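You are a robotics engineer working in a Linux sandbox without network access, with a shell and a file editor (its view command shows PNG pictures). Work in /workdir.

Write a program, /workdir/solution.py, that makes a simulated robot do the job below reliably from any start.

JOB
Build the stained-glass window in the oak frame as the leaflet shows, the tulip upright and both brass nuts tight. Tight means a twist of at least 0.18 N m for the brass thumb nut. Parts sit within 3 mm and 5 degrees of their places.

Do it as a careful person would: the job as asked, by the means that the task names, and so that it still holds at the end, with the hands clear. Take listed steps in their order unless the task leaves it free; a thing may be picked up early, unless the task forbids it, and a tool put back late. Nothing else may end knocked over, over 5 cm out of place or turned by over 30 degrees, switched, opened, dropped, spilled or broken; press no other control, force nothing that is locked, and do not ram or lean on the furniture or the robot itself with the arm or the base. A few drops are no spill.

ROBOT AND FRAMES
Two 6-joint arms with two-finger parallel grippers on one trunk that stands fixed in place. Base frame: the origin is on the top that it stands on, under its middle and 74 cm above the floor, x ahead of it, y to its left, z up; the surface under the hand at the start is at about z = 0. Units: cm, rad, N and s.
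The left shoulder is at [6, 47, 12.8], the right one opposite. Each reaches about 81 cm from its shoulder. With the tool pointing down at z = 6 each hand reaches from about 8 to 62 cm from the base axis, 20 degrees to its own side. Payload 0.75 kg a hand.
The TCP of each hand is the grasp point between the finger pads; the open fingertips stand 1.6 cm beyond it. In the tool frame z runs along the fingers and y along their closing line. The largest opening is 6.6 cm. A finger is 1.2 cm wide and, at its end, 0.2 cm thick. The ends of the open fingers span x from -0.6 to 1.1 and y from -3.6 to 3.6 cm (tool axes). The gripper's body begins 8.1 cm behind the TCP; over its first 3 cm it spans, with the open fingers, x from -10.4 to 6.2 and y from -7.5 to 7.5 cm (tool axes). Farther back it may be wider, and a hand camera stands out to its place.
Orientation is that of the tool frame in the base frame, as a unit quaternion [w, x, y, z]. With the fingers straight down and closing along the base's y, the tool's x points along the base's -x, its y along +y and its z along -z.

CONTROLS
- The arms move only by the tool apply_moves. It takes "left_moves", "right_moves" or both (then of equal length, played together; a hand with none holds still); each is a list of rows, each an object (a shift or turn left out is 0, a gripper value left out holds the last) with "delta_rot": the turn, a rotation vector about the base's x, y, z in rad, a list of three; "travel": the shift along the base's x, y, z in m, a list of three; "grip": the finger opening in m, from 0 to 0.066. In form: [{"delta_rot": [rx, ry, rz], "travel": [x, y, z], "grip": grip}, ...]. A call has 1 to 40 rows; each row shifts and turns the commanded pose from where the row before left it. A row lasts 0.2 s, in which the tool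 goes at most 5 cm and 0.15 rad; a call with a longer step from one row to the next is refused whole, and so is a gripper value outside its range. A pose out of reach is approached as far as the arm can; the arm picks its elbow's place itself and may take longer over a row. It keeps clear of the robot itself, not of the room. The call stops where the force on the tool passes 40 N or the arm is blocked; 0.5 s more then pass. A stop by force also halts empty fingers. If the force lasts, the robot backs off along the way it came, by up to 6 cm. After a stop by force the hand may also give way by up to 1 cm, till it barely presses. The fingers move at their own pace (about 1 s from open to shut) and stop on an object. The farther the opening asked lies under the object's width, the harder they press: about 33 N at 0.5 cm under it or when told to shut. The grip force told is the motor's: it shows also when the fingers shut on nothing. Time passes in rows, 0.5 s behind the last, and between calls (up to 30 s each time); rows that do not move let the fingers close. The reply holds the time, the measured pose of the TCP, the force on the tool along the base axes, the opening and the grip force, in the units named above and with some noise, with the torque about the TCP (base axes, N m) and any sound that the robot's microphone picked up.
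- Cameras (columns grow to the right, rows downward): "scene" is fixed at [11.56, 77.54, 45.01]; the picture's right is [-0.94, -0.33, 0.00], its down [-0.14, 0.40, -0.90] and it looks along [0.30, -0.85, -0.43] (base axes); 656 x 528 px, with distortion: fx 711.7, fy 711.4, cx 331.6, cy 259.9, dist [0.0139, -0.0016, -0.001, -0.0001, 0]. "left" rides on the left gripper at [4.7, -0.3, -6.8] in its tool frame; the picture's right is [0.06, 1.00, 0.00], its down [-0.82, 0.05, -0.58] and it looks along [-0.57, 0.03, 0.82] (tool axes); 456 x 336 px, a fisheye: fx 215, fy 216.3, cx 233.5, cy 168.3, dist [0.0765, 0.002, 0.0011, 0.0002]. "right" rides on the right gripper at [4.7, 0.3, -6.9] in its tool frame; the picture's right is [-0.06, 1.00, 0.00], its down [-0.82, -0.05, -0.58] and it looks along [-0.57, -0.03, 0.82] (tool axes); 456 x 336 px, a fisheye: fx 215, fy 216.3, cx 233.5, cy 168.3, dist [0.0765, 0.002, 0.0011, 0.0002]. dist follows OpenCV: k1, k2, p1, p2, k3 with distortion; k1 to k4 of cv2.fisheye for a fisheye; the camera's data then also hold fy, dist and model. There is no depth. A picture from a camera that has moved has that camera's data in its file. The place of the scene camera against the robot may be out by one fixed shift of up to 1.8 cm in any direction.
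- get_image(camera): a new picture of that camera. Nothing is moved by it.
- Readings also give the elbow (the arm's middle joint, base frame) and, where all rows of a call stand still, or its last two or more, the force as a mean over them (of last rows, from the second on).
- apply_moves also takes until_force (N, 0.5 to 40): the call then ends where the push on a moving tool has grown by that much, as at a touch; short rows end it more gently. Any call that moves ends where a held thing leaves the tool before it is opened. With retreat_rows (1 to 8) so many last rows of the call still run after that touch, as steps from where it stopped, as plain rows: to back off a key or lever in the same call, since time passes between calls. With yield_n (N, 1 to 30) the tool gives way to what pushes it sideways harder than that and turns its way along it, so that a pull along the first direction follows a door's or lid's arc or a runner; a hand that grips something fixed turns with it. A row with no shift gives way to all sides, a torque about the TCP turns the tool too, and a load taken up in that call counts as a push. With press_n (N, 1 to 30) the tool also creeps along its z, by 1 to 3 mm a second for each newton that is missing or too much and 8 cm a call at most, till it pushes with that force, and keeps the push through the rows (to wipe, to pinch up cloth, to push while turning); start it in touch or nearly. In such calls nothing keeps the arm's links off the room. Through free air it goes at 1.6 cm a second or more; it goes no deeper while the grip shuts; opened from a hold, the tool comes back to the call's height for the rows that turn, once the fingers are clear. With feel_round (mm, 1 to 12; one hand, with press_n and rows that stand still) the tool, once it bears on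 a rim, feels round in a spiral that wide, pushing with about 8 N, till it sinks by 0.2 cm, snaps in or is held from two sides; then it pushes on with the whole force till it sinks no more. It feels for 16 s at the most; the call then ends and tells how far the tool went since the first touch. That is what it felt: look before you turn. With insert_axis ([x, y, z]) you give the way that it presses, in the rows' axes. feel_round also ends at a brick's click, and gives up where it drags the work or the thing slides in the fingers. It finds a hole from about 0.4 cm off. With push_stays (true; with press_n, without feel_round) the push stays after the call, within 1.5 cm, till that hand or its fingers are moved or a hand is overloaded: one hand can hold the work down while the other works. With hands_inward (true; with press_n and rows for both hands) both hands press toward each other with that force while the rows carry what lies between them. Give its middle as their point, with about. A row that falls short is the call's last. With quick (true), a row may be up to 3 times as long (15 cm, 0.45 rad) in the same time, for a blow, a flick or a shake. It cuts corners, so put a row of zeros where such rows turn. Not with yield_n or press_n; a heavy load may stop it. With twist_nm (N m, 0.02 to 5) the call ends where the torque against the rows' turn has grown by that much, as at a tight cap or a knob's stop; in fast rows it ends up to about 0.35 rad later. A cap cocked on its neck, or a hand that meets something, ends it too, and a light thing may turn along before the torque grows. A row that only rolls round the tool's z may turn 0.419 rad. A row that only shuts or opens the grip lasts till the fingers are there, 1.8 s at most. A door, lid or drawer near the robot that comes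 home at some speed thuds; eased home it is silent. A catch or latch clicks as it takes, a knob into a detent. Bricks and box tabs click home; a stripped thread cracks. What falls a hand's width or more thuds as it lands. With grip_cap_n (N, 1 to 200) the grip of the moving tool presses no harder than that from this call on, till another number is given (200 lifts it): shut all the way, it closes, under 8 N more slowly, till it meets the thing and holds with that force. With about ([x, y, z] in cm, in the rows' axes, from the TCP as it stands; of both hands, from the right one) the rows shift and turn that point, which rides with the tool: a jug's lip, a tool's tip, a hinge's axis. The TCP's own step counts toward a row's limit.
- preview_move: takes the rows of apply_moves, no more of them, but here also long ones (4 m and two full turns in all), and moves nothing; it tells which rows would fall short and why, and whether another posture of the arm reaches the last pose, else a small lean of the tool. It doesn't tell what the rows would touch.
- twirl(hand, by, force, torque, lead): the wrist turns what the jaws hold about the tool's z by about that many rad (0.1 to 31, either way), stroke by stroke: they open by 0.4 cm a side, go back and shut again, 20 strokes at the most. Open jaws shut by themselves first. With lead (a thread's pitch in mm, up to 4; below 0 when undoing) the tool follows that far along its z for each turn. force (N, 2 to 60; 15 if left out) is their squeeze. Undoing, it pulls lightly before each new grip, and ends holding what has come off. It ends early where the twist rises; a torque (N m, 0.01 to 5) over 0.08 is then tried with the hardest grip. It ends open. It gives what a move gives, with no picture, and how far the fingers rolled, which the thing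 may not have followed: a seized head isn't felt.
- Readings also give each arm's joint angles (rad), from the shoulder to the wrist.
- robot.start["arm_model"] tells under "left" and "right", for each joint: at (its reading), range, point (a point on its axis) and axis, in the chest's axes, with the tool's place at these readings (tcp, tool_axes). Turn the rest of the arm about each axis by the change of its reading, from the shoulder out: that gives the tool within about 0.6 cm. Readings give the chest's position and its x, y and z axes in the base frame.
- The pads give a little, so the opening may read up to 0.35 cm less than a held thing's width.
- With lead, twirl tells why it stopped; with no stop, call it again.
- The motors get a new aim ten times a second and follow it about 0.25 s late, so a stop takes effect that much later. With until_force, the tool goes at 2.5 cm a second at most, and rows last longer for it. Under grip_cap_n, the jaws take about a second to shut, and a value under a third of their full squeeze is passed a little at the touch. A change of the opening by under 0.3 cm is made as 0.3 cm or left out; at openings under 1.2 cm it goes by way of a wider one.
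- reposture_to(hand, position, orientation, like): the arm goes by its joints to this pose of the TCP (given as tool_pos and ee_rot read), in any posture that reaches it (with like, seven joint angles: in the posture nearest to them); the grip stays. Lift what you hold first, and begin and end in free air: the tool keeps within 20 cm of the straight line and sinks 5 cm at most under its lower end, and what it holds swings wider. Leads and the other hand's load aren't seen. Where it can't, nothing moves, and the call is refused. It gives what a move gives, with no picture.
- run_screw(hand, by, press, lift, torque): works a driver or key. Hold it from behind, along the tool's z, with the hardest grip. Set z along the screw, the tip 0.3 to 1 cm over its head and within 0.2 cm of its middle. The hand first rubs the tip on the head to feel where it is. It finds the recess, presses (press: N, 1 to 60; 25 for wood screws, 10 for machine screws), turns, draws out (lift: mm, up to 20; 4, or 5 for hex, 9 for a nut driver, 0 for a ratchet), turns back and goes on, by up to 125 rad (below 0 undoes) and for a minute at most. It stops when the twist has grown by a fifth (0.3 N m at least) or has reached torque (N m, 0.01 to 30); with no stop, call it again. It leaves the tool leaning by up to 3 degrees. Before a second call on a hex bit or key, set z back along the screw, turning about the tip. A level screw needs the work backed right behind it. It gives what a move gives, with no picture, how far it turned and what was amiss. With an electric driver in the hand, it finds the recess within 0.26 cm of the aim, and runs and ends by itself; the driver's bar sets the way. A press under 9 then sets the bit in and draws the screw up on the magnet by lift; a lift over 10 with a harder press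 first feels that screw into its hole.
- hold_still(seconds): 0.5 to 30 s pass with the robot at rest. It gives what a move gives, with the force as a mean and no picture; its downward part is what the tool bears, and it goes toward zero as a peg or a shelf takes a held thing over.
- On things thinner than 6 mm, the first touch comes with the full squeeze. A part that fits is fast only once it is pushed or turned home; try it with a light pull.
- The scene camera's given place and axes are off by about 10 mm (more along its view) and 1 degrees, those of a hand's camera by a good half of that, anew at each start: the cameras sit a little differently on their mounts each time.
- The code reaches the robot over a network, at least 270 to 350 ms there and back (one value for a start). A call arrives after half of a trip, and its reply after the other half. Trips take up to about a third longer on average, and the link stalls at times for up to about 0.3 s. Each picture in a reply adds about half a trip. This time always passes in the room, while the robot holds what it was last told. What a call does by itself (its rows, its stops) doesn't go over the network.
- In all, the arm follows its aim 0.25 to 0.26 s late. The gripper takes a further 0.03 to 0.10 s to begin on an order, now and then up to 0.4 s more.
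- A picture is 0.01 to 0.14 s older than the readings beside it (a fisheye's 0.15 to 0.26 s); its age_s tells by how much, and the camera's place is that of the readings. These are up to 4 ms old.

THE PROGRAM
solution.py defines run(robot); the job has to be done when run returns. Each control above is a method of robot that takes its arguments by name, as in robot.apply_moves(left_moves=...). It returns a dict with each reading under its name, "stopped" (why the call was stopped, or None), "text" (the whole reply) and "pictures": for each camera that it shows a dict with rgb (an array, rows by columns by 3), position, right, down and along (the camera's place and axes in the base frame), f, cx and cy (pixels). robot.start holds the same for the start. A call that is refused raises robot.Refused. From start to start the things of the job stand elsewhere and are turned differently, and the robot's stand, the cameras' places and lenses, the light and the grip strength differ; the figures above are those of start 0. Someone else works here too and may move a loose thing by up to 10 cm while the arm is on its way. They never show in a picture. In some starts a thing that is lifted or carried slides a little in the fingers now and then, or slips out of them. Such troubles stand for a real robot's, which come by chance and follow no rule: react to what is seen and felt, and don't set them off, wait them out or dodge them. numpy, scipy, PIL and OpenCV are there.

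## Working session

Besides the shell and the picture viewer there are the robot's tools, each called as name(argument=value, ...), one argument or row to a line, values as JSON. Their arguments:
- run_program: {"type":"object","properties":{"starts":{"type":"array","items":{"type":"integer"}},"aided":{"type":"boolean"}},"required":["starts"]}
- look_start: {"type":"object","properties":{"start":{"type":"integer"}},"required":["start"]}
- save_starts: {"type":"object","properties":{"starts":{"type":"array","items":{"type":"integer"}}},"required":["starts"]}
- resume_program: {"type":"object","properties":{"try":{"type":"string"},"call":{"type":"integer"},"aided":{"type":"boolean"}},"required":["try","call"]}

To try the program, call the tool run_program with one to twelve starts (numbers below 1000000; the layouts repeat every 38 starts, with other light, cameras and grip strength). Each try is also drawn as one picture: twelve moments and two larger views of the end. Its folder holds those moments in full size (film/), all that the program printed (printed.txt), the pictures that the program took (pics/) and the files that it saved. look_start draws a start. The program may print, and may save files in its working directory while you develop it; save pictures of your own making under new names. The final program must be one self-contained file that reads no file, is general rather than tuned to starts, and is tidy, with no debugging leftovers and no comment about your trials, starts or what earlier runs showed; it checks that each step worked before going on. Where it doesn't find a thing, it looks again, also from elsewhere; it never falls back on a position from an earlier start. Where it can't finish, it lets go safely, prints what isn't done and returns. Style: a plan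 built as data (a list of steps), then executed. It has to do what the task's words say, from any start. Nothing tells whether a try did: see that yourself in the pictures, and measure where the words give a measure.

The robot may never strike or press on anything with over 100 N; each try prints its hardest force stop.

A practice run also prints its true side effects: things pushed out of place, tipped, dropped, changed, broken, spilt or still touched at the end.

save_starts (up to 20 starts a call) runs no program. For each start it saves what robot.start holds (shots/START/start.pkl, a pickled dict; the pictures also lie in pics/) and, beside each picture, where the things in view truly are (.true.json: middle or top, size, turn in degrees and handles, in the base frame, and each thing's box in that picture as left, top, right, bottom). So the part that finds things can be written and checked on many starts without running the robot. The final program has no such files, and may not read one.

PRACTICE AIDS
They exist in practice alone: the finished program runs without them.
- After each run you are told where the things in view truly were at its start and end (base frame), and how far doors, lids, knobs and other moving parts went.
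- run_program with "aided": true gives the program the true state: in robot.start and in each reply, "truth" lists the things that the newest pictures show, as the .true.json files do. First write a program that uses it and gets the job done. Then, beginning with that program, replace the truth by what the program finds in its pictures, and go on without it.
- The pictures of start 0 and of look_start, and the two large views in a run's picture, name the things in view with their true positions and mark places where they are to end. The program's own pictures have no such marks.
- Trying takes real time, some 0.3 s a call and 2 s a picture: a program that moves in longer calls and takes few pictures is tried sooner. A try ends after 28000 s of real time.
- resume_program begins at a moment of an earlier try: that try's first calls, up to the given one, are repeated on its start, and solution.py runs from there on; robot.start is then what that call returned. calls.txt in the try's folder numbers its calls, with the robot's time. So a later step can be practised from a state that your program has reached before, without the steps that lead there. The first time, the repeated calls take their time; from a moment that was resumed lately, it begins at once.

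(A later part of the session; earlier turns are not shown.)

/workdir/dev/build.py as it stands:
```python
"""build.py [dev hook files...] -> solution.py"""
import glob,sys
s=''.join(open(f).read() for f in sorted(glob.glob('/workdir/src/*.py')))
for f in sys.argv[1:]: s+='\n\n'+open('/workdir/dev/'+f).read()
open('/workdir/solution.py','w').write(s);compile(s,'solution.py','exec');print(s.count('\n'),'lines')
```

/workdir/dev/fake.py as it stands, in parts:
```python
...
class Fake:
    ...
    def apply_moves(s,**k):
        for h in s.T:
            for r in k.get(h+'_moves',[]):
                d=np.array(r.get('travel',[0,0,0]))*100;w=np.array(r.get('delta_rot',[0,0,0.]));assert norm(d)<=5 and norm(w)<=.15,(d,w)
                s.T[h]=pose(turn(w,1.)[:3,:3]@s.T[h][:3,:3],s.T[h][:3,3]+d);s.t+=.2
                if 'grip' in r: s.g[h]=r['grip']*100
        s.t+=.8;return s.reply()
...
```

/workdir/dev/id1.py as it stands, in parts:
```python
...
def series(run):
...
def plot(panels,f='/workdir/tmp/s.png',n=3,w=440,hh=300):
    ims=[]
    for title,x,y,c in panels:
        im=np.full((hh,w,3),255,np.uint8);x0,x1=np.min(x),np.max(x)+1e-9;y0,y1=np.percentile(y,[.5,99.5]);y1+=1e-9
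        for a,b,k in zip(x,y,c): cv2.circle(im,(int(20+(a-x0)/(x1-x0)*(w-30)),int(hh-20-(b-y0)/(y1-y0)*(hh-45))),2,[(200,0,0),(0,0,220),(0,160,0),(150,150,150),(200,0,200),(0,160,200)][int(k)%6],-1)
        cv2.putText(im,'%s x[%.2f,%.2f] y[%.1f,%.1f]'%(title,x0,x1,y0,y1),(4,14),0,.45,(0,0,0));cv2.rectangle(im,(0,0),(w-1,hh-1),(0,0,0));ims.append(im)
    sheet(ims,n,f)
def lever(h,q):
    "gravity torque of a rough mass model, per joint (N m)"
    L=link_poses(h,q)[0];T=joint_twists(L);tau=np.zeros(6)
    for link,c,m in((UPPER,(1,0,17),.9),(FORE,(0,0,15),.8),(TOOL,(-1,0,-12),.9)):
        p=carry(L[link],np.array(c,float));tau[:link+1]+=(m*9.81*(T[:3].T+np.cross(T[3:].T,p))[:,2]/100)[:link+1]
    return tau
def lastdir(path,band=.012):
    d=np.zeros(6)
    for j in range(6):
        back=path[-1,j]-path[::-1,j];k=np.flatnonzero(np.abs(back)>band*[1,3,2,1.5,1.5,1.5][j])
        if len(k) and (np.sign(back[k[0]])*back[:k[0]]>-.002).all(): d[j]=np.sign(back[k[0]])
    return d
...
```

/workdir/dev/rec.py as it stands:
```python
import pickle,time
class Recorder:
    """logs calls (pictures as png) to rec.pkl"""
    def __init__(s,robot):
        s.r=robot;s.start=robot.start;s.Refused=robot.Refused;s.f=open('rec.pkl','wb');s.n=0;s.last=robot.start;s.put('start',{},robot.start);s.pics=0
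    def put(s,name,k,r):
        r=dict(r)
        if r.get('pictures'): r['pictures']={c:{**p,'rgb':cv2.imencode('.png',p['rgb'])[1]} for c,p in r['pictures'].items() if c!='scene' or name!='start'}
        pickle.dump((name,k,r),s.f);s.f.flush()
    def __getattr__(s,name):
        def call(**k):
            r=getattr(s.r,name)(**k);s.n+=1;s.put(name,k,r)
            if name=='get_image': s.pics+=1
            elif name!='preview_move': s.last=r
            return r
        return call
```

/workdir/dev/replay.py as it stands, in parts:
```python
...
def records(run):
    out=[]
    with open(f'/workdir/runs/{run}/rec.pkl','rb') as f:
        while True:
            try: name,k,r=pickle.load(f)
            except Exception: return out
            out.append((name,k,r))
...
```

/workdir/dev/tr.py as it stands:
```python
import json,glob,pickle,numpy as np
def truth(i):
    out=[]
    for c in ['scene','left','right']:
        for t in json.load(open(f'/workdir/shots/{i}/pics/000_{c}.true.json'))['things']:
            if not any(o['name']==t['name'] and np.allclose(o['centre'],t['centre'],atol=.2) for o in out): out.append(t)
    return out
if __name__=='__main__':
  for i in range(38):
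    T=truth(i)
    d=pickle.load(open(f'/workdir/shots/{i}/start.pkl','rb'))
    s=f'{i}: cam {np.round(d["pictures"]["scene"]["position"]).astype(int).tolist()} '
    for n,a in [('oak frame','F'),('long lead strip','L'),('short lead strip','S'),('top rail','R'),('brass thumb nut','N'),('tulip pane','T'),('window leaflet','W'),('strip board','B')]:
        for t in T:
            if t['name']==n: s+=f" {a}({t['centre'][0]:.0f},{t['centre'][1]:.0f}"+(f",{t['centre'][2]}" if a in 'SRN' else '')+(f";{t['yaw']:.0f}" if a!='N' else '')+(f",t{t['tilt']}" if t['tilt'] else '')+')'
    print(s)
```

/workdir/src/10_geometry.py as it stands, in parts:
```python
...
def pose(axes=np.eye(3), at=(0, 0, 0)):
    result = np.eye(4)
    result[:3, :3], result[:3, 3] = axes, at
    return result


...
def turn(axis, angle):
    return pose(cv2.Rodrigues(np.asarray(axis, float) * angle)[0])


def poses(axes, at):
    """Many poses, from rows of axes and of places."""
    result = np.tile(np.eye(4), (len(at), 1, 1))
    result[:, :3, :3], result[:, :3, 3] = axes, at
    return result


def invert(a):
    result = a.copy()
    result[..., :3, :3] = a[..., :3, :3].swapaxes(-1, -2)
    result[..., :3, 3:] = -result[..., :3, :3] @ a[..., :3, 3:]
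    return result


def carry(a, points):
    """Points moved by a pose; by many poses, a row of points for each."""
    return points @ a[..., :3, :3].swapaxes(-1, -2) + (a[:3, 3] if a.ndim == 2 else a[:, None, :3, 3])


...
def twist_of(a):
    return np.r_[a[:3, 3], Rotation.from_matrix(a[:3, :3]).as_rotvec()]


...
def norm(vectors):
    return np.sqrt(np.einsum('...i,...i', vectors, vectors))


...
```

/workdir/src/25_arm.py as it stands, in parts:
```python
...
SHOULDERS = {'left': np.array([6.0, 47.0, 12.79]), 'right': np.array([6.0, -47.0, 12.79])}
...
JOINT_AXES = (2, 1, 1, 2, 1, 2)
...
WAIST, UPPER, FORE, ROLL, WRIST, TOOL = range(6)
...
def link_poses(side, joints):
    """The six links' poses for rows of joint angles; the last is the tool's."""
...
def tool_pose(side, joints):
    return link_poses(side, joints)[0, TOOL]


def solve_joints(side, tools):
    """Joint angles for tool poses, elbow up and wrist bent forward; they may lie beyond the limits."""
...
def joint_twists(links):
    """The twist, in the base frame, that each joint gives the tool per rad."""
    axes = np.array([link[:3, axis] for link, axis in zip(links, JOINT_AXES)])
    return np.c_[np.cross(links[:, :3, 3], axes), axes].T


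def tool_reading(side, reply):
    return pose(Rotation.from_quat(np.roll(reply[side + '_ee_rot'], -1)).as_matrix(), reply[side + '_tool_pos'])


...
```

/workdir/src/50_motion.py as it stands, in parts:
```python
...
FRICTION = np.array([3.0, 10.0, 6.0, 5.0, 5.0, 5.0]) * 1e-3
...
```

View /workdir/start0/pics/000_scene.png

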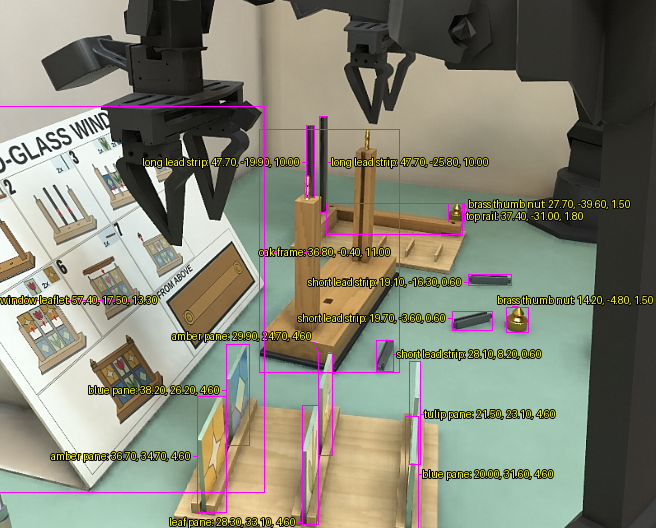

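```bash
cd /workdir && ls runs runs/011_start0 | head -60 && cat runs/011_start0/log.txt | grep -v pic | head -90; cat dev/replay.py; python3 -c "
import sys;sys.path.insert(0,'dev')
from tr import *
for t in truth(0): print(t)" | cut -c1-330
```

```text
runs:
002_start1
004_start0
005_start0
006_start0
006_start38
007_start0
007_start1
007_start10
007_start11
007_start13
007_start2
007_start3
007_start4
007_start5
007_start6
007_start7
007_start8
008_start0
008_start10
008_start13
008_start20
008_start27
008_start38
009_start0
009_start114
009_start38
009_start76
010_start39
010_start43
010_start47
010_start50
010_start52
010_start58
010_start59
010_start63
010_start66
010_start69
011_start0
011_start2
011_start3
011_start8

runs/011_start0:
calls.txt
ck_100.pkl
ck_106.pkl
ck_122.pkl
ck_136.pkl
ck_143.pkl
ck_167.pkl
ck_179.pkl
ck_187.pkl
ck_209.pkl
ck_24.pkl
ck_35.pkl
ck_41.pkl
ck_57.pkl
ck_69.pkl
ck_74.pkl
CK 24 0 t=78 cpu=20
held long strip right 1.16 [-0.11  0.16  0.15  0.    0.01  0.  ]
CK 35 (0, 'held') t=119 cpu=21
over 0.0 True
CK 41 (0, 'over') t=139 cpu=22
hover 41 -0.18 [-0.22 -0.22] z [1.71 1.69] F [-0.23 -0.77  0.56]
 settle 42 -0.06 [-0.11 -0.11] z [0.43 0.43] F [0.58 0.55 1.36]
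 seen   44 -0.11 [-0.09 -0.09] z [0.47 0.47] F [0.58 0.55 1.36]
 settle 45 -0.12 [0.11 0.11] z [0.28 0.28] F [0.29 1.18 1.15]
 settle 46 0.0 [-0.07 -0.07] z [0.37 0.37] F [-0.49 -0.32  1.04]
 plunge 47 0.05 [-0.08 -0.08] z [-0.3 -0.3] F [0.43 1.14 1.39]
 seen in 49 -0.01 [-0.03 -0.02] z [-0.22 -0.22] F [0.43 1.14 1.39]
 down 50 0.03 [-0.04 -0.03] z [-2.14 -2.14] F [0.92 1.7  1.99]
 seen down 52 -0.02 [-0.02 -0.02] z [-2.08 -2.08] F [0.92 1.7  1.99]
placed [-0.01 -0.   -0.    0.11  0.   -0.23] ([36.7, -3.6, 10.0], -92.0, 0, [0.8, 19.3])
CK 57 1 t=161 cpu=23
held long strip right 1.16 [-0.02 -0.06 -0.03 -0.01  0.    0.  ]
CK 69 (1, 'held') t=194 cpu=24
over 0.0 True
CK 74 (1, 'over') t=209 cpu=25
hover 74 0.13 [-0.37 -0.38] z [1.78 1.78] F [-2.18 -6.08 -1.06]
 settle 75 0.01 [0.02 0.02] z [-0.01 -0.01] F [0.97 3.03 0.42]
 seen   77 -0.07 [0.1 0.1] z [0.09 0.09] F [0.97 3.03 0.42]
 settle 78 -0.02 [-0.01 -0.01] z [0.34 0.34] F [-1.15 -5.87 -0.42]
 plunge 79 0.03 [0.06 0.06] z [-0.34 -0.34] F [-0.43  1.3   1.64]
 seen in 81 -0.03 [0.02 0.02] z [-0.26 -0.26] F [-0.43  1.3   1.64]
 down 82 0.05 [0.02 0.02] z [-2.   -1.99] F [0.06 1.45 1.63]
 seen down 84 -0.02 [0.02 0.02] z [-1.96 -1.95] F [0.06 1.45 1.63]
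placed [ 0.    0.01 -0.01  0.19 -0.   -0.48] ([37.0, 2.8, 10.0], -92.0, 0, [0.8, 19.3])
CK 89 2 t=229 cpu=27
held blue pane left 0.31 [-0.16 -0.02  0.04 -0.    0.    0.  ]
CK 100 (2, 'held') t=258 cpu=29
over 9.5 True
CK 106 (2, 'over') t=278 cpu=30
hover 106 -0.1 [-0.57 -0.53] z [1.21 1.3 ] F [-3.5   4.62 -2.18]
 settle 107 -0.07 [-0.06 -0.08] z [-0.56 -0.48] F [  9.35 -11.04   5.89]
 seen   109 -0.07 [-0.04 -0.06] z [-0.59 -0.47] F [  9.35 -11.04   5.89]
 settle 110 -0.18 [0.04 0.02] z [0.09 0.09] F [  8.4  -10.89   4.39]
 settle 111 -0.01 [-0.1 -0.1] z [-0.04 -0.02] F [ 10.52 -13.36   5.5 ]
 plunge 112 -0.0 [-0.03 -0.02] z [-0.57 -0.56] F [ 10.37 -13.04   4.7 ]
 seen in 114 -0.03 [-0.04 -0.04] z [-0.58 -0.56] F [ 10.37 -13.04   4.7 ]
 down 115 0.35 [0.08 0.1 ] z [-6.37 -6.38] F [  8.61 -10.98   1.76]
 seen down 117 0.2 [0.04 0.06] z [-6.4  -6.35] F [  8.61 -10.98   1.76]
placed [ 0.   -0.   -0.01 -0.01 -0.03  0.24] ([36.7, -6.8, 7.2], -92.0, 0, [3.4, 11.0])
CK 122 3 t=302 cpu=31
  STOP 123 None time: 306.4 left_tool_pos: [36.39, -5.84, 27.03] left_ee_rot: [0.255, 0.666, 0.65, -0.261] left_ft_force: [-4.5, 6.8, -3.7] left_wrist_torque: [-0.17, -0.03, 0.07] left_grip_width: 1.19 left_grip_force: 0.0 left_joint angles: [0.908, 0.539, 0.0, 0.824, 0.478, 1.201, -0.728] left_elbow: [18.61, 30.8,
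held leaf pane left 0.31 [-0.7   0.14  0.48  0.03  0.1   0.01]
CK 136 (3, 'held') t=342 cpu=33
over 8.0 True
CK 143 (3, 'over') t=372 cpu=34
hover 143 -0.55 [ 0.01 -0.04] z [0.79 0.55] F [-0.38  0.94  0.48]
 settle 144 -0.31 [-0.17 -0.15] z [0.07 0.07] F [ 7.64 -8.68 10.08]
 seen   146 -0.39 [-0.12 -0.1 ] z [ 0.06 -0.05] F [ 7.64 -8.68 10.08]
 settle 147 0.04 [0.12 0.11] z [0.02 0.07] F [ 7.61 -9.69 10.52]
 settle 148 0.11 [0.05 0.03] z [0.   0.06] F [  8.02 -10.16   9.48]
 plunge 149 -0.03 [0.08 0.1 ] z [0.12 0.05] F [ 6.77 -8.2  11.71]
 seen   151 0.04 [0.04 0.05] z [0.07 0.03] F [ 6.77 -8.2  11.71]
 settle 152 0.1 [-0.06 -0.03] z [-0.03  0.06] F [ 7.28 -9.51  6.83]
 seen   154 0.08 [-0.08 -0.05] z [-0.08  0.02] F [ 7.28 -9.51  6.83]
 settle 155 -0.05 [-0.06 -0.07] z [-0.48 -0.42] F [  9.28 -11.87   5.43]
 settle 156 -0.14 [-0.03 -0.03] z [0.04 0.05] F [ 10.05 -12.35   5.71]
 plunge 157 0.08 [-0.  0.] z [-0.63 -0.61] F [  9.49 -11.74   5.19]
 seen in 159 0.05 [-0.02 -0.01] z [-0.62 -0.62] F [  9.49 -11.74   5.19]
 down 160 0.29 [0.24 0.21] z [-7.66 -7.69] F [ 7.96 -9.48  2.13]
 seen down 162 0.22 [0.24 0.2 ] z [-7.74 -7.77] F [ 7.96 -9.48  2.13]
placed [-0.02 -0.01  0.07  0.09 -0.02  0.24] ([36.9, -0.4, 7.2], 88.0, 0, [3.4, 11.0])
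CK 167 4 t=410 cpu=37
held blue pane left 0.31 [-0.15 -0.01  0.16 -0.    0.01  0.01]
CK 179 (4, 'held') t=445 cpu=39
over 7.5 True
CK 187 (4, 'over') t=480 cpu=40
hover 187 0.04 [0.26 0.22] z [0.57 0.84] F [ 0.65  0.01 -0.48]
 settle 188 -0.22 [-0.07 -0.07] z [-0.04 -0.01] F [ 7.8  -9.69  7.95]
 seen   190 -0.37 [-0.12 -0.15] z [0.02 0.05] F [ 7.8  -9.69  7.95]
 settle 191 -0.09 [0.06 0.07] z [-0.01  0.01] F [  8.7  -10.57   8.62]
 settle 192 -0.04 [-0.12 -0.16] z [-0.01  0.03] F [ 7.36 -9.11  5.6 ]
 plunge 193 -0.0 [-0.03 -0.  ] z [-0.01 -0.07] F [ 8.54 -9.    9.34]
 seen   195 -0.08 [-0.07 -0.05] z [-0.02 -0.09] F [ 8.54 -9.    9.34]
 settle 196 0.1 [-0.02 -0.01] z [0.14 0.18] F [  9.23 -10.79   6.42]
 seen   198 0.04 [0.01 0.03] z [0.2  0.23] F [  9.23 -10.79   6.42]
 plunge 199 0.09 [-0.05  0.01] z [-0.81 -0.78] F [  9.48 -11.42   5.82]
 seen in 201 0.0 [-0.04  0.02] z [-0.78 -0.76] F [  9.48 -11.42   5.82]
 down 202 0.05 [-0.01 -0.  ] z [-8.05 -8.1 ] F [  9.51 -11.21   3.86]
 seen down 204 0.04 [-0.05 -0.04] z [-8.16 -8.21] F [  9.51 -11.21   3.86]
placed [-0.   -0.01  0.04  0.07 -0.01 -0.  ] ([37.0, 6.1, 7.2], 88.0, 0, [3.4, 11.0])
CK 209 5 t=513 cpu=42
from core import *
from tr import truth
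def records(run):
    out=[]
    with open(f'/workdir/runs/{run}/rec.pkl','rb') as f:
        while True:
            try: name,k,r=pickle.load(f)
            except Exception: return out
            out.append((name,k,r))
def unpack(p): return {**p,'rgb':cv2.imdecode(p['rgb'],1)}
def tp(t): return shift(*t['centre'][:2])@turn(Z,t['yaw']*DEG)
def survey_views(run,each=None):
    R=records(run);st=dict(R[0][2]);st['pictures']={c:unpack(p) for c,p in st['pictures'].items()}
    W=World(st);D=Driver(None,W);E=Eyes(None,W,D);V=[];A={a.side:a for a in W.arms}
    def got(v):
        V.append(v)
        if each: each(E,v)
    for a in W.arms: got(E.snap(a,st['pictures'][a.side]))
    for name,k,r in R[1:]:
        if name=='get_image': got(E.snap(A[k['camera']],unpack(r['pictures'][k['camera']])))
        else: D.take(r)
    return W,E,V
{'name': 'oak frame', 'centre': [36.8, -0.4, 11.0], 'size': [27.0, 9.6, 21.9], 'yaw': -92.0, 'tilt': 0, 'foot_top_z': [0.0, 21.9], 'box': [259, 129, 399, 372]}
{'name': 'long lead strip', 'centre': [47.7, -19.9, 10.0], 'size': [1.2, 0.9, 18.4], 'yaw': -90.0, 'tilt': 0, 'foot_top_z': [0.8, 19.3], 'box': [306, 125, 314, 197]}
{'name': 'long lead strip', 'centre': [47.7, -25.8, 10.0], 'size': [1.2, 0.9, 18.4], 'yaw': -90.0, 'tilt': 0, 'foot_top_z': [0.8, 19.3], 'box': [319, 116, 327, 212]}
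{'name': 'short lead strip', 'centre': [28.1, 8.2, 0.6], 'size': [6.0, 0.9, 1.2], 'yaw': 92.0, 'tilt': 0, 'foot_top_z': [0.0, 1.2], 'box': [376, 340, 393, 371]}
{'name': 'short lead strip', 'centre': [19.1, -16.3, 0.6], 'size': [6.0, 0.9, 1.2], 'yaw': -165.0, 'tilt': 0, 'foot_top_z': [0.0, 1.2], 'box': [468, 274, 511, 285]}
{'name': 'short lead strip', 'centre': [19.7, -3.6, 0.6], 'size': [6.0, 0.9, 1.2], 'yaw': 44.0, 'tilt': 0, 'foot_top_z': [0.0, 1.2], 'box': [452, 311, 492, 330]}
{'name': 'blue pane', 'centre': [38.2, 26.2, 4.6], 'size': [6.0, 0.4, 7.6], 'yaw': -79.0, 'tilt': 0, 'foot_top_z': [0.8, 8.4], 'box': [226, 344, 249, 445]}
{'name': 'leaf pane', 'centre': [28.3, 33.1, 4.6], 'size': [6.0, 0.4, 7.6], 'yaw': -79.0, 'tilt': 0, 'foot_top_z': [0.8, 8.4], 'box': [302, 405, 318, 524]}
{'name': 'blue pane', 'centre': [20.0, 31.6, 4.6], 'size': [6.0, 0.4, 7.6], 'yaw': -79.0, 'tilt': 0, 'foot_top_z': [0.8, 8.4], 'box': [405, 416, 418, 529]}
{'name': 'amber pane', 'centre': [29.9, 24.7, 4.6], 'size': [6.0, 0.4, 7.6], 'yaw': -79.0, 'tilt': 0, 'foot_top_z': [0.8, 8.4], 'box': [318, 353, 332, 455]}
{'name': 'tulip pane', 'centre': [21.5, 23.1, 4.6], 'size': [6.0, 0.4, 7.6], 'yaw': -79.0, 'tilt': 0, 'foot_top_z': [0.8, 8.4], 'box': [409, 361, 420, 464]}
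{'name': 'amber pane', 'centre': [36.7, 34.7, 4.6], 'size': [6.0, 0.4, 7.6], 'yaw': -79.0, 'tilt': 0, 'foot_top_z': [0.8, 8.4], 'box': [197, 396, 226, 512]}
{'name': 'top rail', 'centre': [37.4, -31.0, 1.8], 'size': [23.6, 2.4, 1.9], 'yaw': 0.0, 'tilt': 0, 'foot_top_z': [0.8, 2.7], 'box': [326, 203, 462, 234]}
{'name': 'brass thumb nut', 'centre': [27.7, -39.6, 1.5], 'size': [2.6, 2.6, 3.0], 'yaw': 78.0, 'tilt': 0, 'foot_top_z': [0.0, 3.0], 'box': [448, 203, 464, 221]}
{'name': 'brass thumb nut', 'centre': [14.2, -4.8, 1.5], 'size': [2.6, 2.6, 3.0], 'yaw': 6.0, 'tilt': 0, 'foot_top_z': [0.0, 3.0], 'box': [506, 307, 528, 332]}
{'name': 'window leaflet', 'centre': [57.4, 17.5, 13.3], 'size': [42.0, 19.3, 26.5], 'yaw': -88.0, 'tilt': 0, 'foot_top_z': [0.0, 26.5], 'box': [-5, 106, 264, 492]}
```

```bash
cd /workdir/dev && cat > id3.py <<'EOF'
from id1 import *
def tau(h,q,F,M):
    L=link_poses(h,q)[0];T=joint_twists(L);p=L[TOOL][:3,3]
    return (T[:3].T+np.cross(T[3:].T,p))@F/100+T[3:].T@M
if __name__=='__main__':
  P=[];D=[]
  for run in sys.argv[1:]:
    S=series(run)
    for h in S:
        for e in S[h]:
            if len(e['path'])<3: continue
            D.append(np.r_[tau(h,e['q'],e['F'],e['M']),lever(h,e['q']),lastdir(e['path']),(e['path'][-1]-e['q'])*1e3,h=='left'])
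  D=np.array(D);print(len(D))
  for j in range(6):
    c=np.where(D[:,12+j]>0,1,np.where(D[:,12+j]<0,0,3))
    P.append((f'tau{j} vs G',D[:,6+j] if j in(1,2,3,4) else np.arange(len(D)),D[:,j],c))
  for j in range(6):
    c=np.where(D[:,12+j]>0,1,np.where(D[:,12+j]<0,0,3))
    P.append((f'e{j} vs tau',D[:,j],D[:,18+j],c))
  plot(P,hh=240)
EOF
python3 id3.py 011_start0 011_start2 011_start3 011_start8; python3 - <<'EOF'
import sys;sys.path.insert(0,'/workdir/dev')
from replay import *
R=records('011_start0')
for n,(name,k,r) in enumerate(R):
    if name=='apply_moves' and (r['stopped'] or 'out of reach' in r['text']): print(n,r['text'][-700:]);print()
EOF
```

```text
358
120 : 0.0
left_joint angles: [0.908, 0.539, 0.0, 0.824, 0.478, 1.201, -0.728]
left_elbow: [18.61, 30.8, 35.5]
right_tool_pos: [39.38, -18.96, 43.0]
right_ee_rot: [-0.493, 0.805, 0.302, -0.134]
right_ft_force: [1.8, 1.2, -2.0]
right_wrist_torque: [0.03, -0.04, -0.16]
right_grip_width: 6.6
right_grip_force: 0.0
right_joint angles: [0.305, 0.641, 0.0, 0.234, 1.347, 2.112, -2.684]
right_elbow: [27.69, -40.19, 33.31]
right hand out of reach, approached as far as the arm can: row 8 (row 8: the arm is stretched; short by 1.2 cm and 0.017 rad)
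right joints allow a turn about the tool's z of: [5.76, -0.349]
chest position: [-0.0, 0.0, 12.79]
chest axes: [[1.0, 0.0, 0.0], [0.0, 1.0, 0.0], [0.0, 0.0, 1.0]]
```

View /workdir/tmp/s.png

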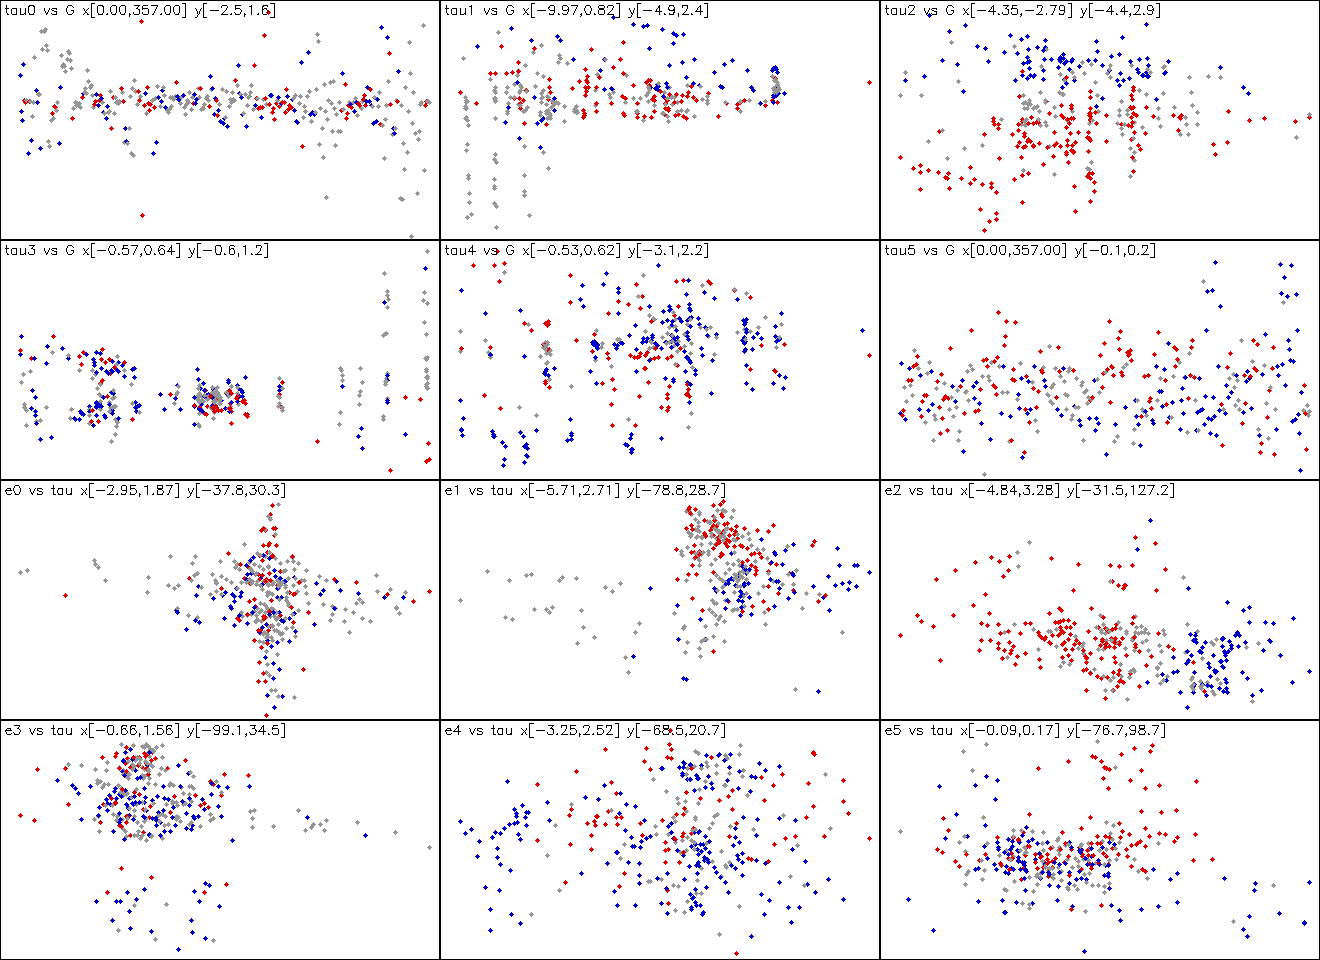

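```bash
cd /workdir/dev && cat > id4.py <<'EOF'
from id1 import *
from scipy.optimize import least_squares
def calls(run):
    "per arm: list of (q0, rows, q1, flags)"
    R=records(run);out={h:[] for h in SHOULDERS};prev={h:solve_joints(h,tool_reading(h,R[0][2])) for h in out}
    for n,(name,k,r) in enumerate(R):
        if name!='apply_moves': continue
        for h in out:
            q=solve_joints(h,tool_reading(h,r))
            if h+'_moves' in k:
                Rm=np.eye(3);t=np.zeros(3);Rs=[Rm];ts=[t]
                for row in k[h+'_moves']:
                    Rm=turn(np.array(row.get('delta_rot',[0,0,0.])),1.)[:3,:3]@Rm;t=t+100*np.array(row.get('travel',[0,0,0.]));Rs.append(Rm);ts.append(t)
                out[h].append(dict(h=h,n=n,run=run,q0=prev[h],q=q,R=np.array(Rs),t=np.array(ts),bad=bool(r['stopped'] or 'out of reach' in r['text']),F=np.array(r.get(h+'_mean force',r[h+'_ft_force'])),full=len(ts)==41))
            prev[h]=q
    return out
def grav(h,Q):
    L=link_poses(h,Q);G=np.zeros((len(L),6))
    for link,c,m in((UPPER,(1,0,17),.9),(FORE,(0,0,15),.8),(TOOL,(-1,0,-12),.9)):
        p=carry(L[:,link],np.array([c],float))[:,0]
        for j in range(link+1): G[:,j]+=m*9.81*np.cross(L[:,j,:3,JOINT_AXES[j]],p-L[:,j,:3,3])[:,2]/100
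    return G
def simulate(seq,p,e0=None):
    a,b,c=p.reshape(3,6)*1e-3;res=[];s=np.zeros(6);h=seq[0]['h']
    for e in seq:
        G0=grav(h,e['q0'])[0];C=tool_pose(h,e['q0']+a*G0+s*(b+c*np.abs(G0)))
        path=solve_joints(h,poses(e['R']@C[:3,:3],C[:3,3]+e['t']));G=grav(h,path);q=e['q0'].copy()
        for cj,g in zip(path,G): f=b+c*np.abs(g);q=np.clip(q,cj-a*g-f,cj-a*g+f)
        s=(path[-1]-a*G[-1]-q)/f
        if e['bad']: s=np.zeros(6)
        res.append(e['q']-q);e['s']=s;e['pred']=q
    return np.array(res)
if __name__=='__main__':
    seqs=[s for run in sys.argv[1:] for s in calls(run).values() if len(s)>2]
    use=np.concatenate([[not e['bad'] and not e['full'] and (i>0 and not s[i-1]['bad']) for i,e in enumerate(s)] for s in seqs]);print(use.sum())
    f=lambda p:(np.concatenate([simulate(s,p) for s in seqs])[use]*1e3).ravel()
    p=np.r_[np.zeros(6),FRICTION*1e3,np.zeros(6)];r=f(p).reshape(-1,6);print('mad',np.median(np.abs(r),0)*1.48)
    free=[1,2,3,4,6,7,8,9,10,11,13,14]
    def g(x): q=p.copy();q[free]=x;return f(q)
    o=least_squares(g,p[free],loss='soft_l1',f_scale=3,max_nfev=6,diff_step=None,x_scale=1,jac=lambda x:(lambda r0:np.array([(g(x+.1*d)-r0)/.1 for d in np.eye(len(x))]).T)(g(x)))
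    p[free]=o.x;print(p.reshape(3,6));r=f(p).reshape(-1,6);print('mad',np.median(np.abs(r),0)*1.48)
    E=[e for s in seqs for e in s];E=[e for e,u in zip(E,use) if u]
    d=np.array([(tool_pose(e['h'],e['q'])-tool_pose(e['h'],e['pred']))[:3,3] for e in E])*10;L=np.array([norm(e['t'][-1]) for e in E])
    for lo,hi in((0,.01),(.01,1),(1,4),(4,10),(10,99)): m=(L>=lo)&(L<hi);print(lo,hi,m.sum(),'mm mad',np.median(np.abs(d[m]),0)*1.48,'90%',np.percentile(np.abs(d[m]),90,axis=0),'mrad',np.median(np.abs(r[m]),0)*1.48)
EOF
time python3 id4.py 011_start0 011_start2 011_start3 011_start8 010_start39 010_start43 010_start47 010_start50
```

```text
410
mad [2.79 5.26 6.92 7.3  6.74 8.06]
[[ 0.    2.39  1.95 19.1   7.09  0.  ]
 [ 2.17  4.    5.15  2.7   2.11  2.18]
 [ 0.    1.2  -0.03  0.    0.    0.  ]]
mad [2.16 3.59 5.36 4.24 5.42 6.1 ]
0 0.01 70 mm mad [0.29 0.2  0.29] 90% [1.02 0.8  1.29] mrad [0.59 0.98 1.61 1.81 1.79 3.95]
0.01 1 108 mm mad [0.81 0.7  2.46] 90% [1.59 1.4  7.25] mrad [1.92 4.04 7.89 4.81 7.04 8.25]
1 4 72 mm mad [0.8  0.79 1.01] 90% [1.2  1.27 2.95] mrad [2.74 3.59 4.02 4.14 5.24 6.63]
4 10 45 mm mad [0.97 0.89 2.78] 90% [1.61 1.61 4.43] mrad [1.73 3.99 7.64 4.38 5.88 7.93]
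10 99 115 mm mad [1.09 1.28 1.43] 90% [1.69 2.04 2.55] mrad [3.81 5.11 6.64 4.62 6.5  5.64]
real	1m13.819s
user	0m51.904s
sys	0m0.274s
```

```bash
cd /workdir
cat > dev/h_m.py <<'EOF'
def run(robot):
    robot=Recorder(robot)
    def mv(rows,still=2,**k): return robot.apply_moves(left_moves=rows+[{}]*still,right_moves=rows+[{}]*still,**k)
    mv([{'travel':[0,0,.02]}]*6)
    for n,step,cnt in((1,.002,14),(10,.0002,14),(1,0,8),(36,.00005,10),(1,.0005,14),(1,.005,6)):
        for i in range(cnt): mv([{'travel':[0,0,-step]}]*n)
    for i in range(12): mv([{'delta_rot':[0,0,.004]}])
    for i in range(12): mv([{'delta_rot':[0,0,.03]}])
EOF
python3 dev/build.py rec.py h_m.py
```

```text
1792 lines
```

run_program(
  starts=[0],
  aided=true,
)

```text
start 0: the program ran to its end; ended at 226 s after 91 calls; force stops 0; side effects: wh ll frame is still touched; picture: runs/012_start0/film.png
truly, at the start (base frame, cm): oak frame middle [36.8, -0.4, 11.0], turned -92.0 degrees; long lead strip middle [47.7, -19.9, 10.0], turned -90.0 degrees; long lead strip middle [47.7, -25.8, 10.0], turned -90.0 degrees; short lead strip middle [28.1, 8.2, 0.6], turned 92.0 degrees; short lead strip middle [19.1, -16.3, 0.6], turned -165.0 degrees; short lead strip middle [19.7, -3.6, 0.6], turned 44.0 degrees; blue pane middle [38.2, 26.2, 4.6], turned -79.0 degrees; leaf pane middle [28.3, 33.1, 4.6], turned -79.0 degrees; blue pane middle [20.0, 31.6, 4.6], turned -79.0 degrees; amber pane middle [29.9, 24.7, 4.6], turned -79.0 degrees; tulip pane middle [21.5, 23.1, 4.6], turned -79.0 degrees; amber pane middle [36.7, 34.7, 4.6], turned -79.0 degrees; top rail middle [37.4, -31.0, 1.8], turned 0.0 degrees; brass thumb nut middle [27.7, -39.6, 1.5], turned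 78.0 degrees; brass thumb nut middle [14.2, -4.8, 1.5], turned 6.0 degrees; window leaflet middle [57.4, 17.5, 13.3], turned -88.0 degrees
truly, at the end (base frame, cm): oak frame middle [36.8, -0.4, 11.0], turned -92.0 degrees; long lead strip middle [47.7, -19.9, 10.0], turned -90.0 degrees; long lead strip middle [47.7, -25.8, 10.0], turned -90.0 degrees; short lead strip middle [28.1, 8.2, 0.6], turned 92.0 degrees; short lead strip middle [19.1, -16.3, 0.6], turned -165.0 degrees; short lead strip middle [19.7, -3.6, 0.6], turned 44.0 degrees; blue pane middle [38.2, 26.2, 4.6], turned -79.0 degrees; leaf pane middle [28.3, 33.1, 4.6], turned -79.0 degrees; blue pane middle [20.0, 31.6, 4.6], turned -79.0 degrees; amber pane middle [29.9, 24.7, 4.6], turned -79.0 degrees; tulip pane middle [21.5, 23.1, 4.6], turned -79.0 degrees; amber pane middle [36.7, 34.7, 4.6], turned -79.0 degrees; top rail middle [37.4, -31.0, 1.8], turned 0.0 degrees; brass thumb nut middle [27.7, -39.6, 1.5], turned 78.0 degrees; brass thumb nut middle [14.2, -4.8, 1.5], turned 6.0 degrees; pane rack middle [29.1, 28.9, 1.0], turned -79.0 degrees
```

```bash
cd /workdir/dev && python3 - <<'EOF'
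from replay import *
R=records('012_start0');np.set_printoptions(precision=1)
for h in ('left',):
    T=[tool_reading(h,r) for _,_,r in R];Q=np.array([solve_joints(h,t) for t in T])
    for n in range(2,len(R)):
        k=R[n][1][h+'_moves'];r=R[n][2]
        if n<=66 or n>=68 and n%2: print(n,len(k),(T[n][:3,3]-T[n-1][:3,3])*10,twist_of(T[n]@invert(T[n-1]))[3:]*1e3,'dq',(Q[n]-Q[n-1])*1e3,'F',np.array(r.get(h+'_mean force')))
EOF
```

```text
2 3 [ 0.6 -0.4  0.6] [-2. -2.  0.] dq [ 0.2  1.2 -3.6 -0.8 -0.2  0.1] F [ 0.9 -0.5  2.6]
3 3 [ 0.  -0.1 -4.4] [2. 4. 2.] dq [ -0.2  -0.   15.1  -0.1 -10.6  -2.2] F [ 3.5 -1.7  4. ]
4 3 [ 0.4 -0.1 -2.5] [ 2.  2. -0.] dq [-0.2  1.6  6.4  0.8 -5.3  0. ] F [ 3.6 -2.1  3.9]
5 3 [-0.1  0.4 -3.5] [0. 4. 0.] dq [ 1.7 -0.9 13.1 -1.9 -8.7  1.4] F [ 4.9 -2.7  3.8]
6 3 [-0.1 -0.1 -2.5] [0. 0. 0.] dq [-0.3 -1.8 10.9 -0.  -9.1 -0.3] F [ 5.5 -3.2  4.3]
7 3 [ 0.3 -0.1 -2.9] [0. 0. 0.] dq [  0.1  -0.7  10.7   0.  -10.    0.1] F [ 5.9 -2.9  4.1]
8 3 [-0.2  0.  -2.6] [ 2.  2. -0.] dq [-0.7 -0.2  9.1  0.8 -6.2 -0.5] F [ 6.5 -3.6  3.9]
9 3 [ 0.2 -0.1 -1.6] [0. 0. 0.] dq [ 0.  -0.1  5.5  0.  -5.4  0. ] F [ 6.4 -3.1  3.8]
10 3 [ 0.2 -0.3 -2.5] [0. 0. 0.] dq [-0.4 -0.2  8.7 -0.  -8.5 -0.4] F [ 6.3 -3.2  3.8]
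11 3 [ 0.1 -0.1 -2.9] [0. 0. 0.] dq [ -0.1  -0.9  11.   -0.  -10.1  -0.1] F [ 6.2 -3.5  3.5]
12 3 [-0.1  0.2 -2.4] [0. 2. 0.] dq [ 0.8 -0.5  8.8 -0.9 -6.5  0.7] F [ 7.1 -4.   3.7]
13 3 [ 0.2  0.2 -2.2] [ 2.  2. -0.] dq [ 0.3  1.3  5.7  0.8 -4.3  0.4] F [ 7.5 -4.   3.9]
14 3 [-0.2  0.3 -1.1] [0. 0. 0.] dq [ 0.4 -1.6  5.8  0.  -4.2  0.4] F [ 7.5 -4.2  3.8]
15 3 [-0.2 -0.4 -3. ] [0. 2. 0.] dq [-0.7  0.1  9.9 -1.  -8.3 -0.8] F [ 7.9 -4.3  3.7]
16 12 [ 0.5  0.1 -0.9] [-2. -4.  0.] dq [ 0.8 -2.1  5.7  0.1 -8.1  0.8] F [ 6.8 -3.5  3.3]
17 12 [-0.1  0.  -3.3] [ 2. -0. -0.] dq [ -1.   -0.7  12.    1.8 -10.4  -0.8] F [ 7.3 -3.6  3.6]
18 12 [-0.4  0.3 -1.6] [0. 2. 0.] dq [ 0.7 -1.   6.7 -0.9 -3.9  0.6] F [ 6.7 -3.9  3.4]
19 12 [ 0.3 -0.3 -0.8] [-2. -2.  0.] dq [ 0.1 -0.7  3.6 -0.8 -5.6  0. ] F [ 5.7 -3.3  2.9]
20 12 [-0.8  0.7 -3.5] [ 2.  2. -0.] dq [ 0.2 -2.6 15.2  0.8 -9.9  0.3] F [ 3.4 -1.6  1.1]
21 12 [ 0.5 -0.3 -0.7] [-2. -2.  0.] dq [ 0.3 -0.   2.3 -0.8 -5.   0.3] F [ 6.2 -3.5  3.1]
22 12 [ 0.   0.  -0.5] [-0. -2. -0.] dq [-0.5 -1.3  3.4  0.9 -3.8 -0.4] F [ 5.8 -3.4  3.4]
23 12 [-0.8  0.3 -4. ] [ 2.  2. -0.] dq [ -0.7  -1.8  15.8   0.8 -11.3  -0.6] F [ 6.5 -3.9  3.3]
24 12 [ 0.6 -0.4 -1.7] [-2. -2.  0.] dq [ 0.2  0.4  5.2 -0.8 -8.2  0.2] F [ 4.8 -2.5  3.1]
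25 12 [-0.4  0.  -1.8] [0. 0. 0.] dq [-0.5 -1.5  7.9 -0.  -6.5 -0.5] F [ 5.9 -3.1  2.7]
26 12 [ 0.1  0.2 -1.6] [0. 0. 0.] dq [ 0.6 -0.2  5.6  0.  -5.4  0.6] F [ 5.6 -3.2  3.5]
27 12 [-0.4  0.3 -2.5] [0. 2. 0.] dq [ 0.7 -0.7  9.3 -0.9 -6.8  0.6] F [ 3.2 -1.9  0.9]
28 12 [ 0.2  0.1 -1.1] [0. 0. 0.] dq [ 0.5  0.4  3.2  0.  -3.6  0.5] F [ 2.4 -1.4  0.1]
29 12 [ 0.4 -0.4 -0.9] [-2. -6. -0.] dq [-0.9 -2.5  6.2  1.  -9.9 -0.9] F [ 4.2 -1.6  2.5]
30 3 [-0.1  0.1 -0.1] [0. 0. 0.] dq [ 0.1 -0.5  1.   0.  -0.5  0.1] F [ 4.1 -2.   2.2]
31 3 [-0.1  0.  -0.1] [0. 2. 0.] dq [ 0.4  0.9 -0.8 -0.9  1.7  0.3] F [ 4.3 -2.1  2.4]
32 3 [-0.1  0.  -0.1] [0. 0. 0.] dq [-0.1 -0.3  0.7 -0.  -0.4 -0.1] F [ 4.  -1.8  2.3]
33 3 [-0.1  0.  -0.1] [0. 0. 0.] dq [-0.1 -0.3  0.7 -0.  -0.4 -0.1] F [ 3.5 -1.8  1.9]
34 3 [-0.1  0.1 -0.1] [0. 0. 0.] dq [ 0.1 -0.5  0.9  0.  -0.5  0.1] F [ 3.3 -1.5  1.7]
35 3 [0. 0. 0.] [0. 0. 0.] dq [0. 0. 0. 0. 0. 0.] F [ 3.  -1.6  1.4]
36 3 [0.1 0.  0. ] [-0.  0. -2.] dq [ 0.1  0.3 -0.4  0.   0.1  2.1] F [ 3.1 -1.5  1.2]
37 3 [-0.1  0.   0. ] [0. 0. 0.] dq [-0.1 -0.3  0.4 -0.  -0.1 -0.1] F [ 2.7 -1.2  1.1]
38 38 [ 0.  0. -2.] [-0. -2. -0.] dq [-0.5 -1.3  8.3  0.9 -8.8 -0.5] F [ 2.1 -1.3  1.2]
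39 38 [-0.4  0.3 -4.5] [0. 0. 0.] dq [  0.2  -1.7  17.2   0.  -15.5   0.2] F [ 2.1 -1.3  1.2]
40 38 [-0.2 -0.1 -3. ] [-2.  0.  0.] dq [  0.4  -0.9  11.2  -1.8 -11.2   0.5] F [ 3.3 -1.9  2.6]
41 38 [ 0.   0.3 -4.5] [0. 0. 0.] dq [  0.7  -0.1  15.1   0.  -15.    0.7] F [ 3.9 -1.8  3.2]
42 38 [-0.2  0.2 -2.5] [0. 0. 0.] dq [ 0.2 -0.6  9.1  0.  -8.5  0.2] F [-0.2  0.   0.3]
43 38 [-0.1 -0.3 -3.9] [0. 0. 0.] dq [ -0.8   0.8  11.9  -0.  -12.8  -0.8] F [ 3.9 -2.1  2.4]
44 38 [-0.1  0.4 -2.4] [-0. -2. -0.] dq [  0.3  -1.6  10.1   0.9 -10.3   0.3] F [ 2.3 -1.2  2.3]
45 38 [-0.1 -0.1 -3.9] [ 2. -2. -0.] dq [ -1.7   0.2  12.7   2.7 -13.8  -1.9] F [ 3.  -1.7  2.2]
46 38 [ 0.4 -0.1 -2.5] [-2. -2.  0.] dq [  0.7   0.2   8.1  -0.8 -11.    0.7] F [ 1.4 -0.6  2.4]
47 38 [-0.5  0.7 -3.3] [0. 2. 0.] dq [ 1.5 -0.4 11.5 -0.9 -9.4  1.5] F [ 2.5 -1.3  2.9]
48 3 [ 0.1 -0.1 -0.5] [0. 0. 0.] dq [-0.1  0.6  0.9 -0.  -1.5 -0.1] F [ 2.2 -1.2  3.1]
49 3 [ 0.1 -0.4 -0.4] [-0. -2. -0.] dq [-1.3 -0.1  1.5  0.9 -3.1 -1.3] F [ 2.5 -1.2  2.8]
50 3 [ 0.5 -0.3 -0.3] [-0. -2. -0.] dq [-0.6  0.9 -0.1  0.9 -2.5 -0.6] F [ 2.  -0.6  3. ]
51 3 [-0.2  0.1 -0.3] [0. 0. 0.] dq [-0.  -0.6  1.8  0.  -1.2 -0. ] F [ 1.4 -0.7  2.5]
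52 3 [-0.1  0.  -0.2] [0. 2. 0.] dq [ 0.4  0.9 -0.6 -0.9  1.4  0.5] F [ 1.4 -0.5  2.1]
53 3 [ 0.2  0.  -0.7] [-0. -2. -0.] dq [-0.2 -0.3  2.8  0.9 -4.2 -0.3] F [ 1.9 -0.9  2.9]
54 3 [-0.1  0.  -0.3] [0. 0. 0.] dq [-0.1 -0.2  1.2 -0.  -1.1 -0.1] F [ 2.  -0.9  2.9]
55 3 [ 0.3 -0.1 -0.4] [-2.  0.  0.] dq [ 1.   0.6  0.6 -1.8 -2.1  1.2] F [ 1.9 -0.7  3.1]
56 3 [-0.1  0.  -0.3] [0. 0. 0.] dq [-0.1 -0.2  1.2 -0.  -1.1 -0.1] F [ 1.2 -0.9  2.5]
57 3 [-0.1  0.  -0.2] [ 2. -0. -0.] dq [-1.   0.4  0.2  1.8  0.4 -1.2] F [ 1.1 -0.4  2.4]
58 3 [-0.6 -0.1 -1.2] [0. 2. 2.] dq [-0.5  0.   4.  -1.  -2.3 -2.4] F [ 2.6 -1.1  2.5]
59 3 [ 0.4 -0.1 -0.7] [-0. -2. -0.] dq [-0.2  0.4  1.8  0.9 -4.  -0.3] F [ 1.9 -1.   2.4]
60 3 [-0.2  0.1 -0.4] [0. 2. 0.] dq [ 0.5  0.6  0.6 -0.9  0.6  0.6] F [ 2.2 -0.9  2.1]
61 3 [ 0.2  0.1 -0.5] [-0. -2. -2.] dq [-0.  -0.5  2.4  1.  -3.6  1.9] F [ 2.  -1.   3.1]
62 3 [-0.8  0.3 -5. ] [0. 2. 0.] dq [  0.2   0.5  16.2  -0.9 -14.9   0.3] F [ 2.3 -1.4  2.9]
63 3 [ 0.5 -0.1 -3.7] [-2. -4. -0.] dq [  0.3   0.4  11.9   0.1 -16.8   0.3] F [ 0.9 -1.1  3. ]
64 3 [ 0.2 -0.5 -4.6] [-2.  0.  0.] dq [  0.    3.1  11.5  -1.8 -15.5   0.3] F [ 0.6 -0.4  3.2]
65 3 [-0.1  0.1 -5.3] [0. 0. 0.] dq [  0.1   2.5  14.6  -0.  -17.1   0.1] F [ 0.6 -0.5  2.8]
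66 3 [ 0.5  0.  -5.1] [0. 0. 0.] dq [  0.6   4.6  11.3   0.  -15.8   0.6] F [ 0.8 -0.3  3.2]
69 3 [ 0.3 -0.5 -0.4] [-2. -2.  8.] dq [-0.3  0.1  1.2 -0.9 -4.  -8.2] F [ 1.  -0.6  2.9]
71 3 [ 0.4 -0.1 -0.3] [ 0. -2.  6.] dq [-0.2  0.4  0.5  0.9 -2.7 -6.4] F [ 1.3 -0.3  3.1]
73 3 [ 0.1  0.3 -0.2] [-0.  2.  0.] dq [ 1.3  1.1 -0.8 -1.   1.4  1.5] F [ 1.6 -0.9  2.4]
75 3 [-0.1  0.1 -0.2] [ 0. -0.  4.] dq [ 0.1 -0.3  1.1 -0.  -0.8 -3.9] F [ 1.6 -0.8  1.5]
77 3 [ 0.   0.1 -0.1] [-0.  2.  6.] dq [ 0.7  1.  -1.  -1.   1.7 -5. ] F [-1.4  0.6 -0.2]
79 3 [ 0.   0.  -0.1] [ 0. -0.  8.] dq [ 0.   0.1  0.2 -0.  -0.3 -8. ] F [-1.2  0.9 -0.3]
81 3 [0.  0.1 0. ] [-1.9 -0.1 24. ] dq [  1.2  -0.8   1.1  -1.9  -1.3 -22.4] F [-1.3  0.8 -0.4]
83 3 [0. 0. 0.] [ 2.1  0.1 26.1] dq [ -0.8   0.7  -0.9   1.6   1.3 -27.2] F [-1.1  0.7 -0.3]
85 3 [ 0.   0.  -0.1] [ 0.1 -0.1 32. ] dq [  0.1   0.1   0.2  -0.2  -0.3 -31.9] F [-1.3  0.6 -0.3]
87 3 [0. 0. 0.] [ 0.1 -0.1 32.2] dq [  0.1   0.   -0.   -0.2   0.  -32.1] F [-1.5  0.8 -0.4]
89 3 [0. 0. 0.] [ 0.1 -0.1 22.3] dq [  0.1   0.   -0.   -0.1   0.  -22.2] F [-1.2  0.6 -0.2]
91 3 [-0.2 -0.4 -0.2] [-1.9 -0.5 22.4] dq [ -0.3  -0.6   1.5  -1.7  -2.1 -22.3] F [ 2.5 -1.6  2.1]
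```

```bash
cd /workdir/dev && python3 - <<'EOF'
from replay import *
runs=['011_start0','011_start2','011_start3','011_start8']
for dr,dt in((9,9),(3,4),(4,4),(2,4)):
  out=[]
  for run in runs:
    R=records(run)
    for h in SHOULDERS:
        C=tool_reading(h,R[0][2]);seq=[]
        for name,k,r in R:
            if name!='apply_moves' or h+'_moves' not in k: continue
            if r['stopped'] or 'out of reach' in r['text']: break
            for row in k[h+'_moves']: C=pose(turn(np.round(row.get('delta_rot',[0,0,0.]),dr),1.)[:3,:3]@C[:3,:3],C[:3,3]+100*np.round(row.get('travel',[0,0,0.]),dt))
            T=tool_reading(h,r);seq.append(np.r_[(C-T)[:3,3]*10,twist_of(C@invert(T))[3:]*1e3])
        out.append(np.array(seq))
  print(dr,dt,np.sqrt((np.concatenate(out)**2).mean(0)),[len(o) for o in out])
R=records('011_start0');print(R[30][2]['text'][:900]);print(R[41][1])
EOF
sed -n 40,44p /workdir/runs/011_start0/calls.txt | cut -c1-600
```

```text
9 9 [ 2.23  2.52  6.33 18.27 18.82  9.6 ] [65, 43, 58, 53, 12, 52, 19, 59]
3 4 [ 2.15  2.28  6.31 17.95 19.68 10.05] [65, 43, 58, 53, 12, 52, 19, 59]
4 4 [ 2.15  2.28  6.31 18.28 18.85  9.77] [65, 43, 58, 53, 12, 52, 19, 59]
2 4 [ 2.15  2.28  6.31 66.07 41.07 82.82] [65, 43, 58, 53, 12, 52, 19, 59]
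taken
{'camera': 'left'}
40 139.3 s get_image
41 140.0 s get_image
42 143.5 s apply_moves
43 143.8 s get_image
44 144.4 s get_image
```

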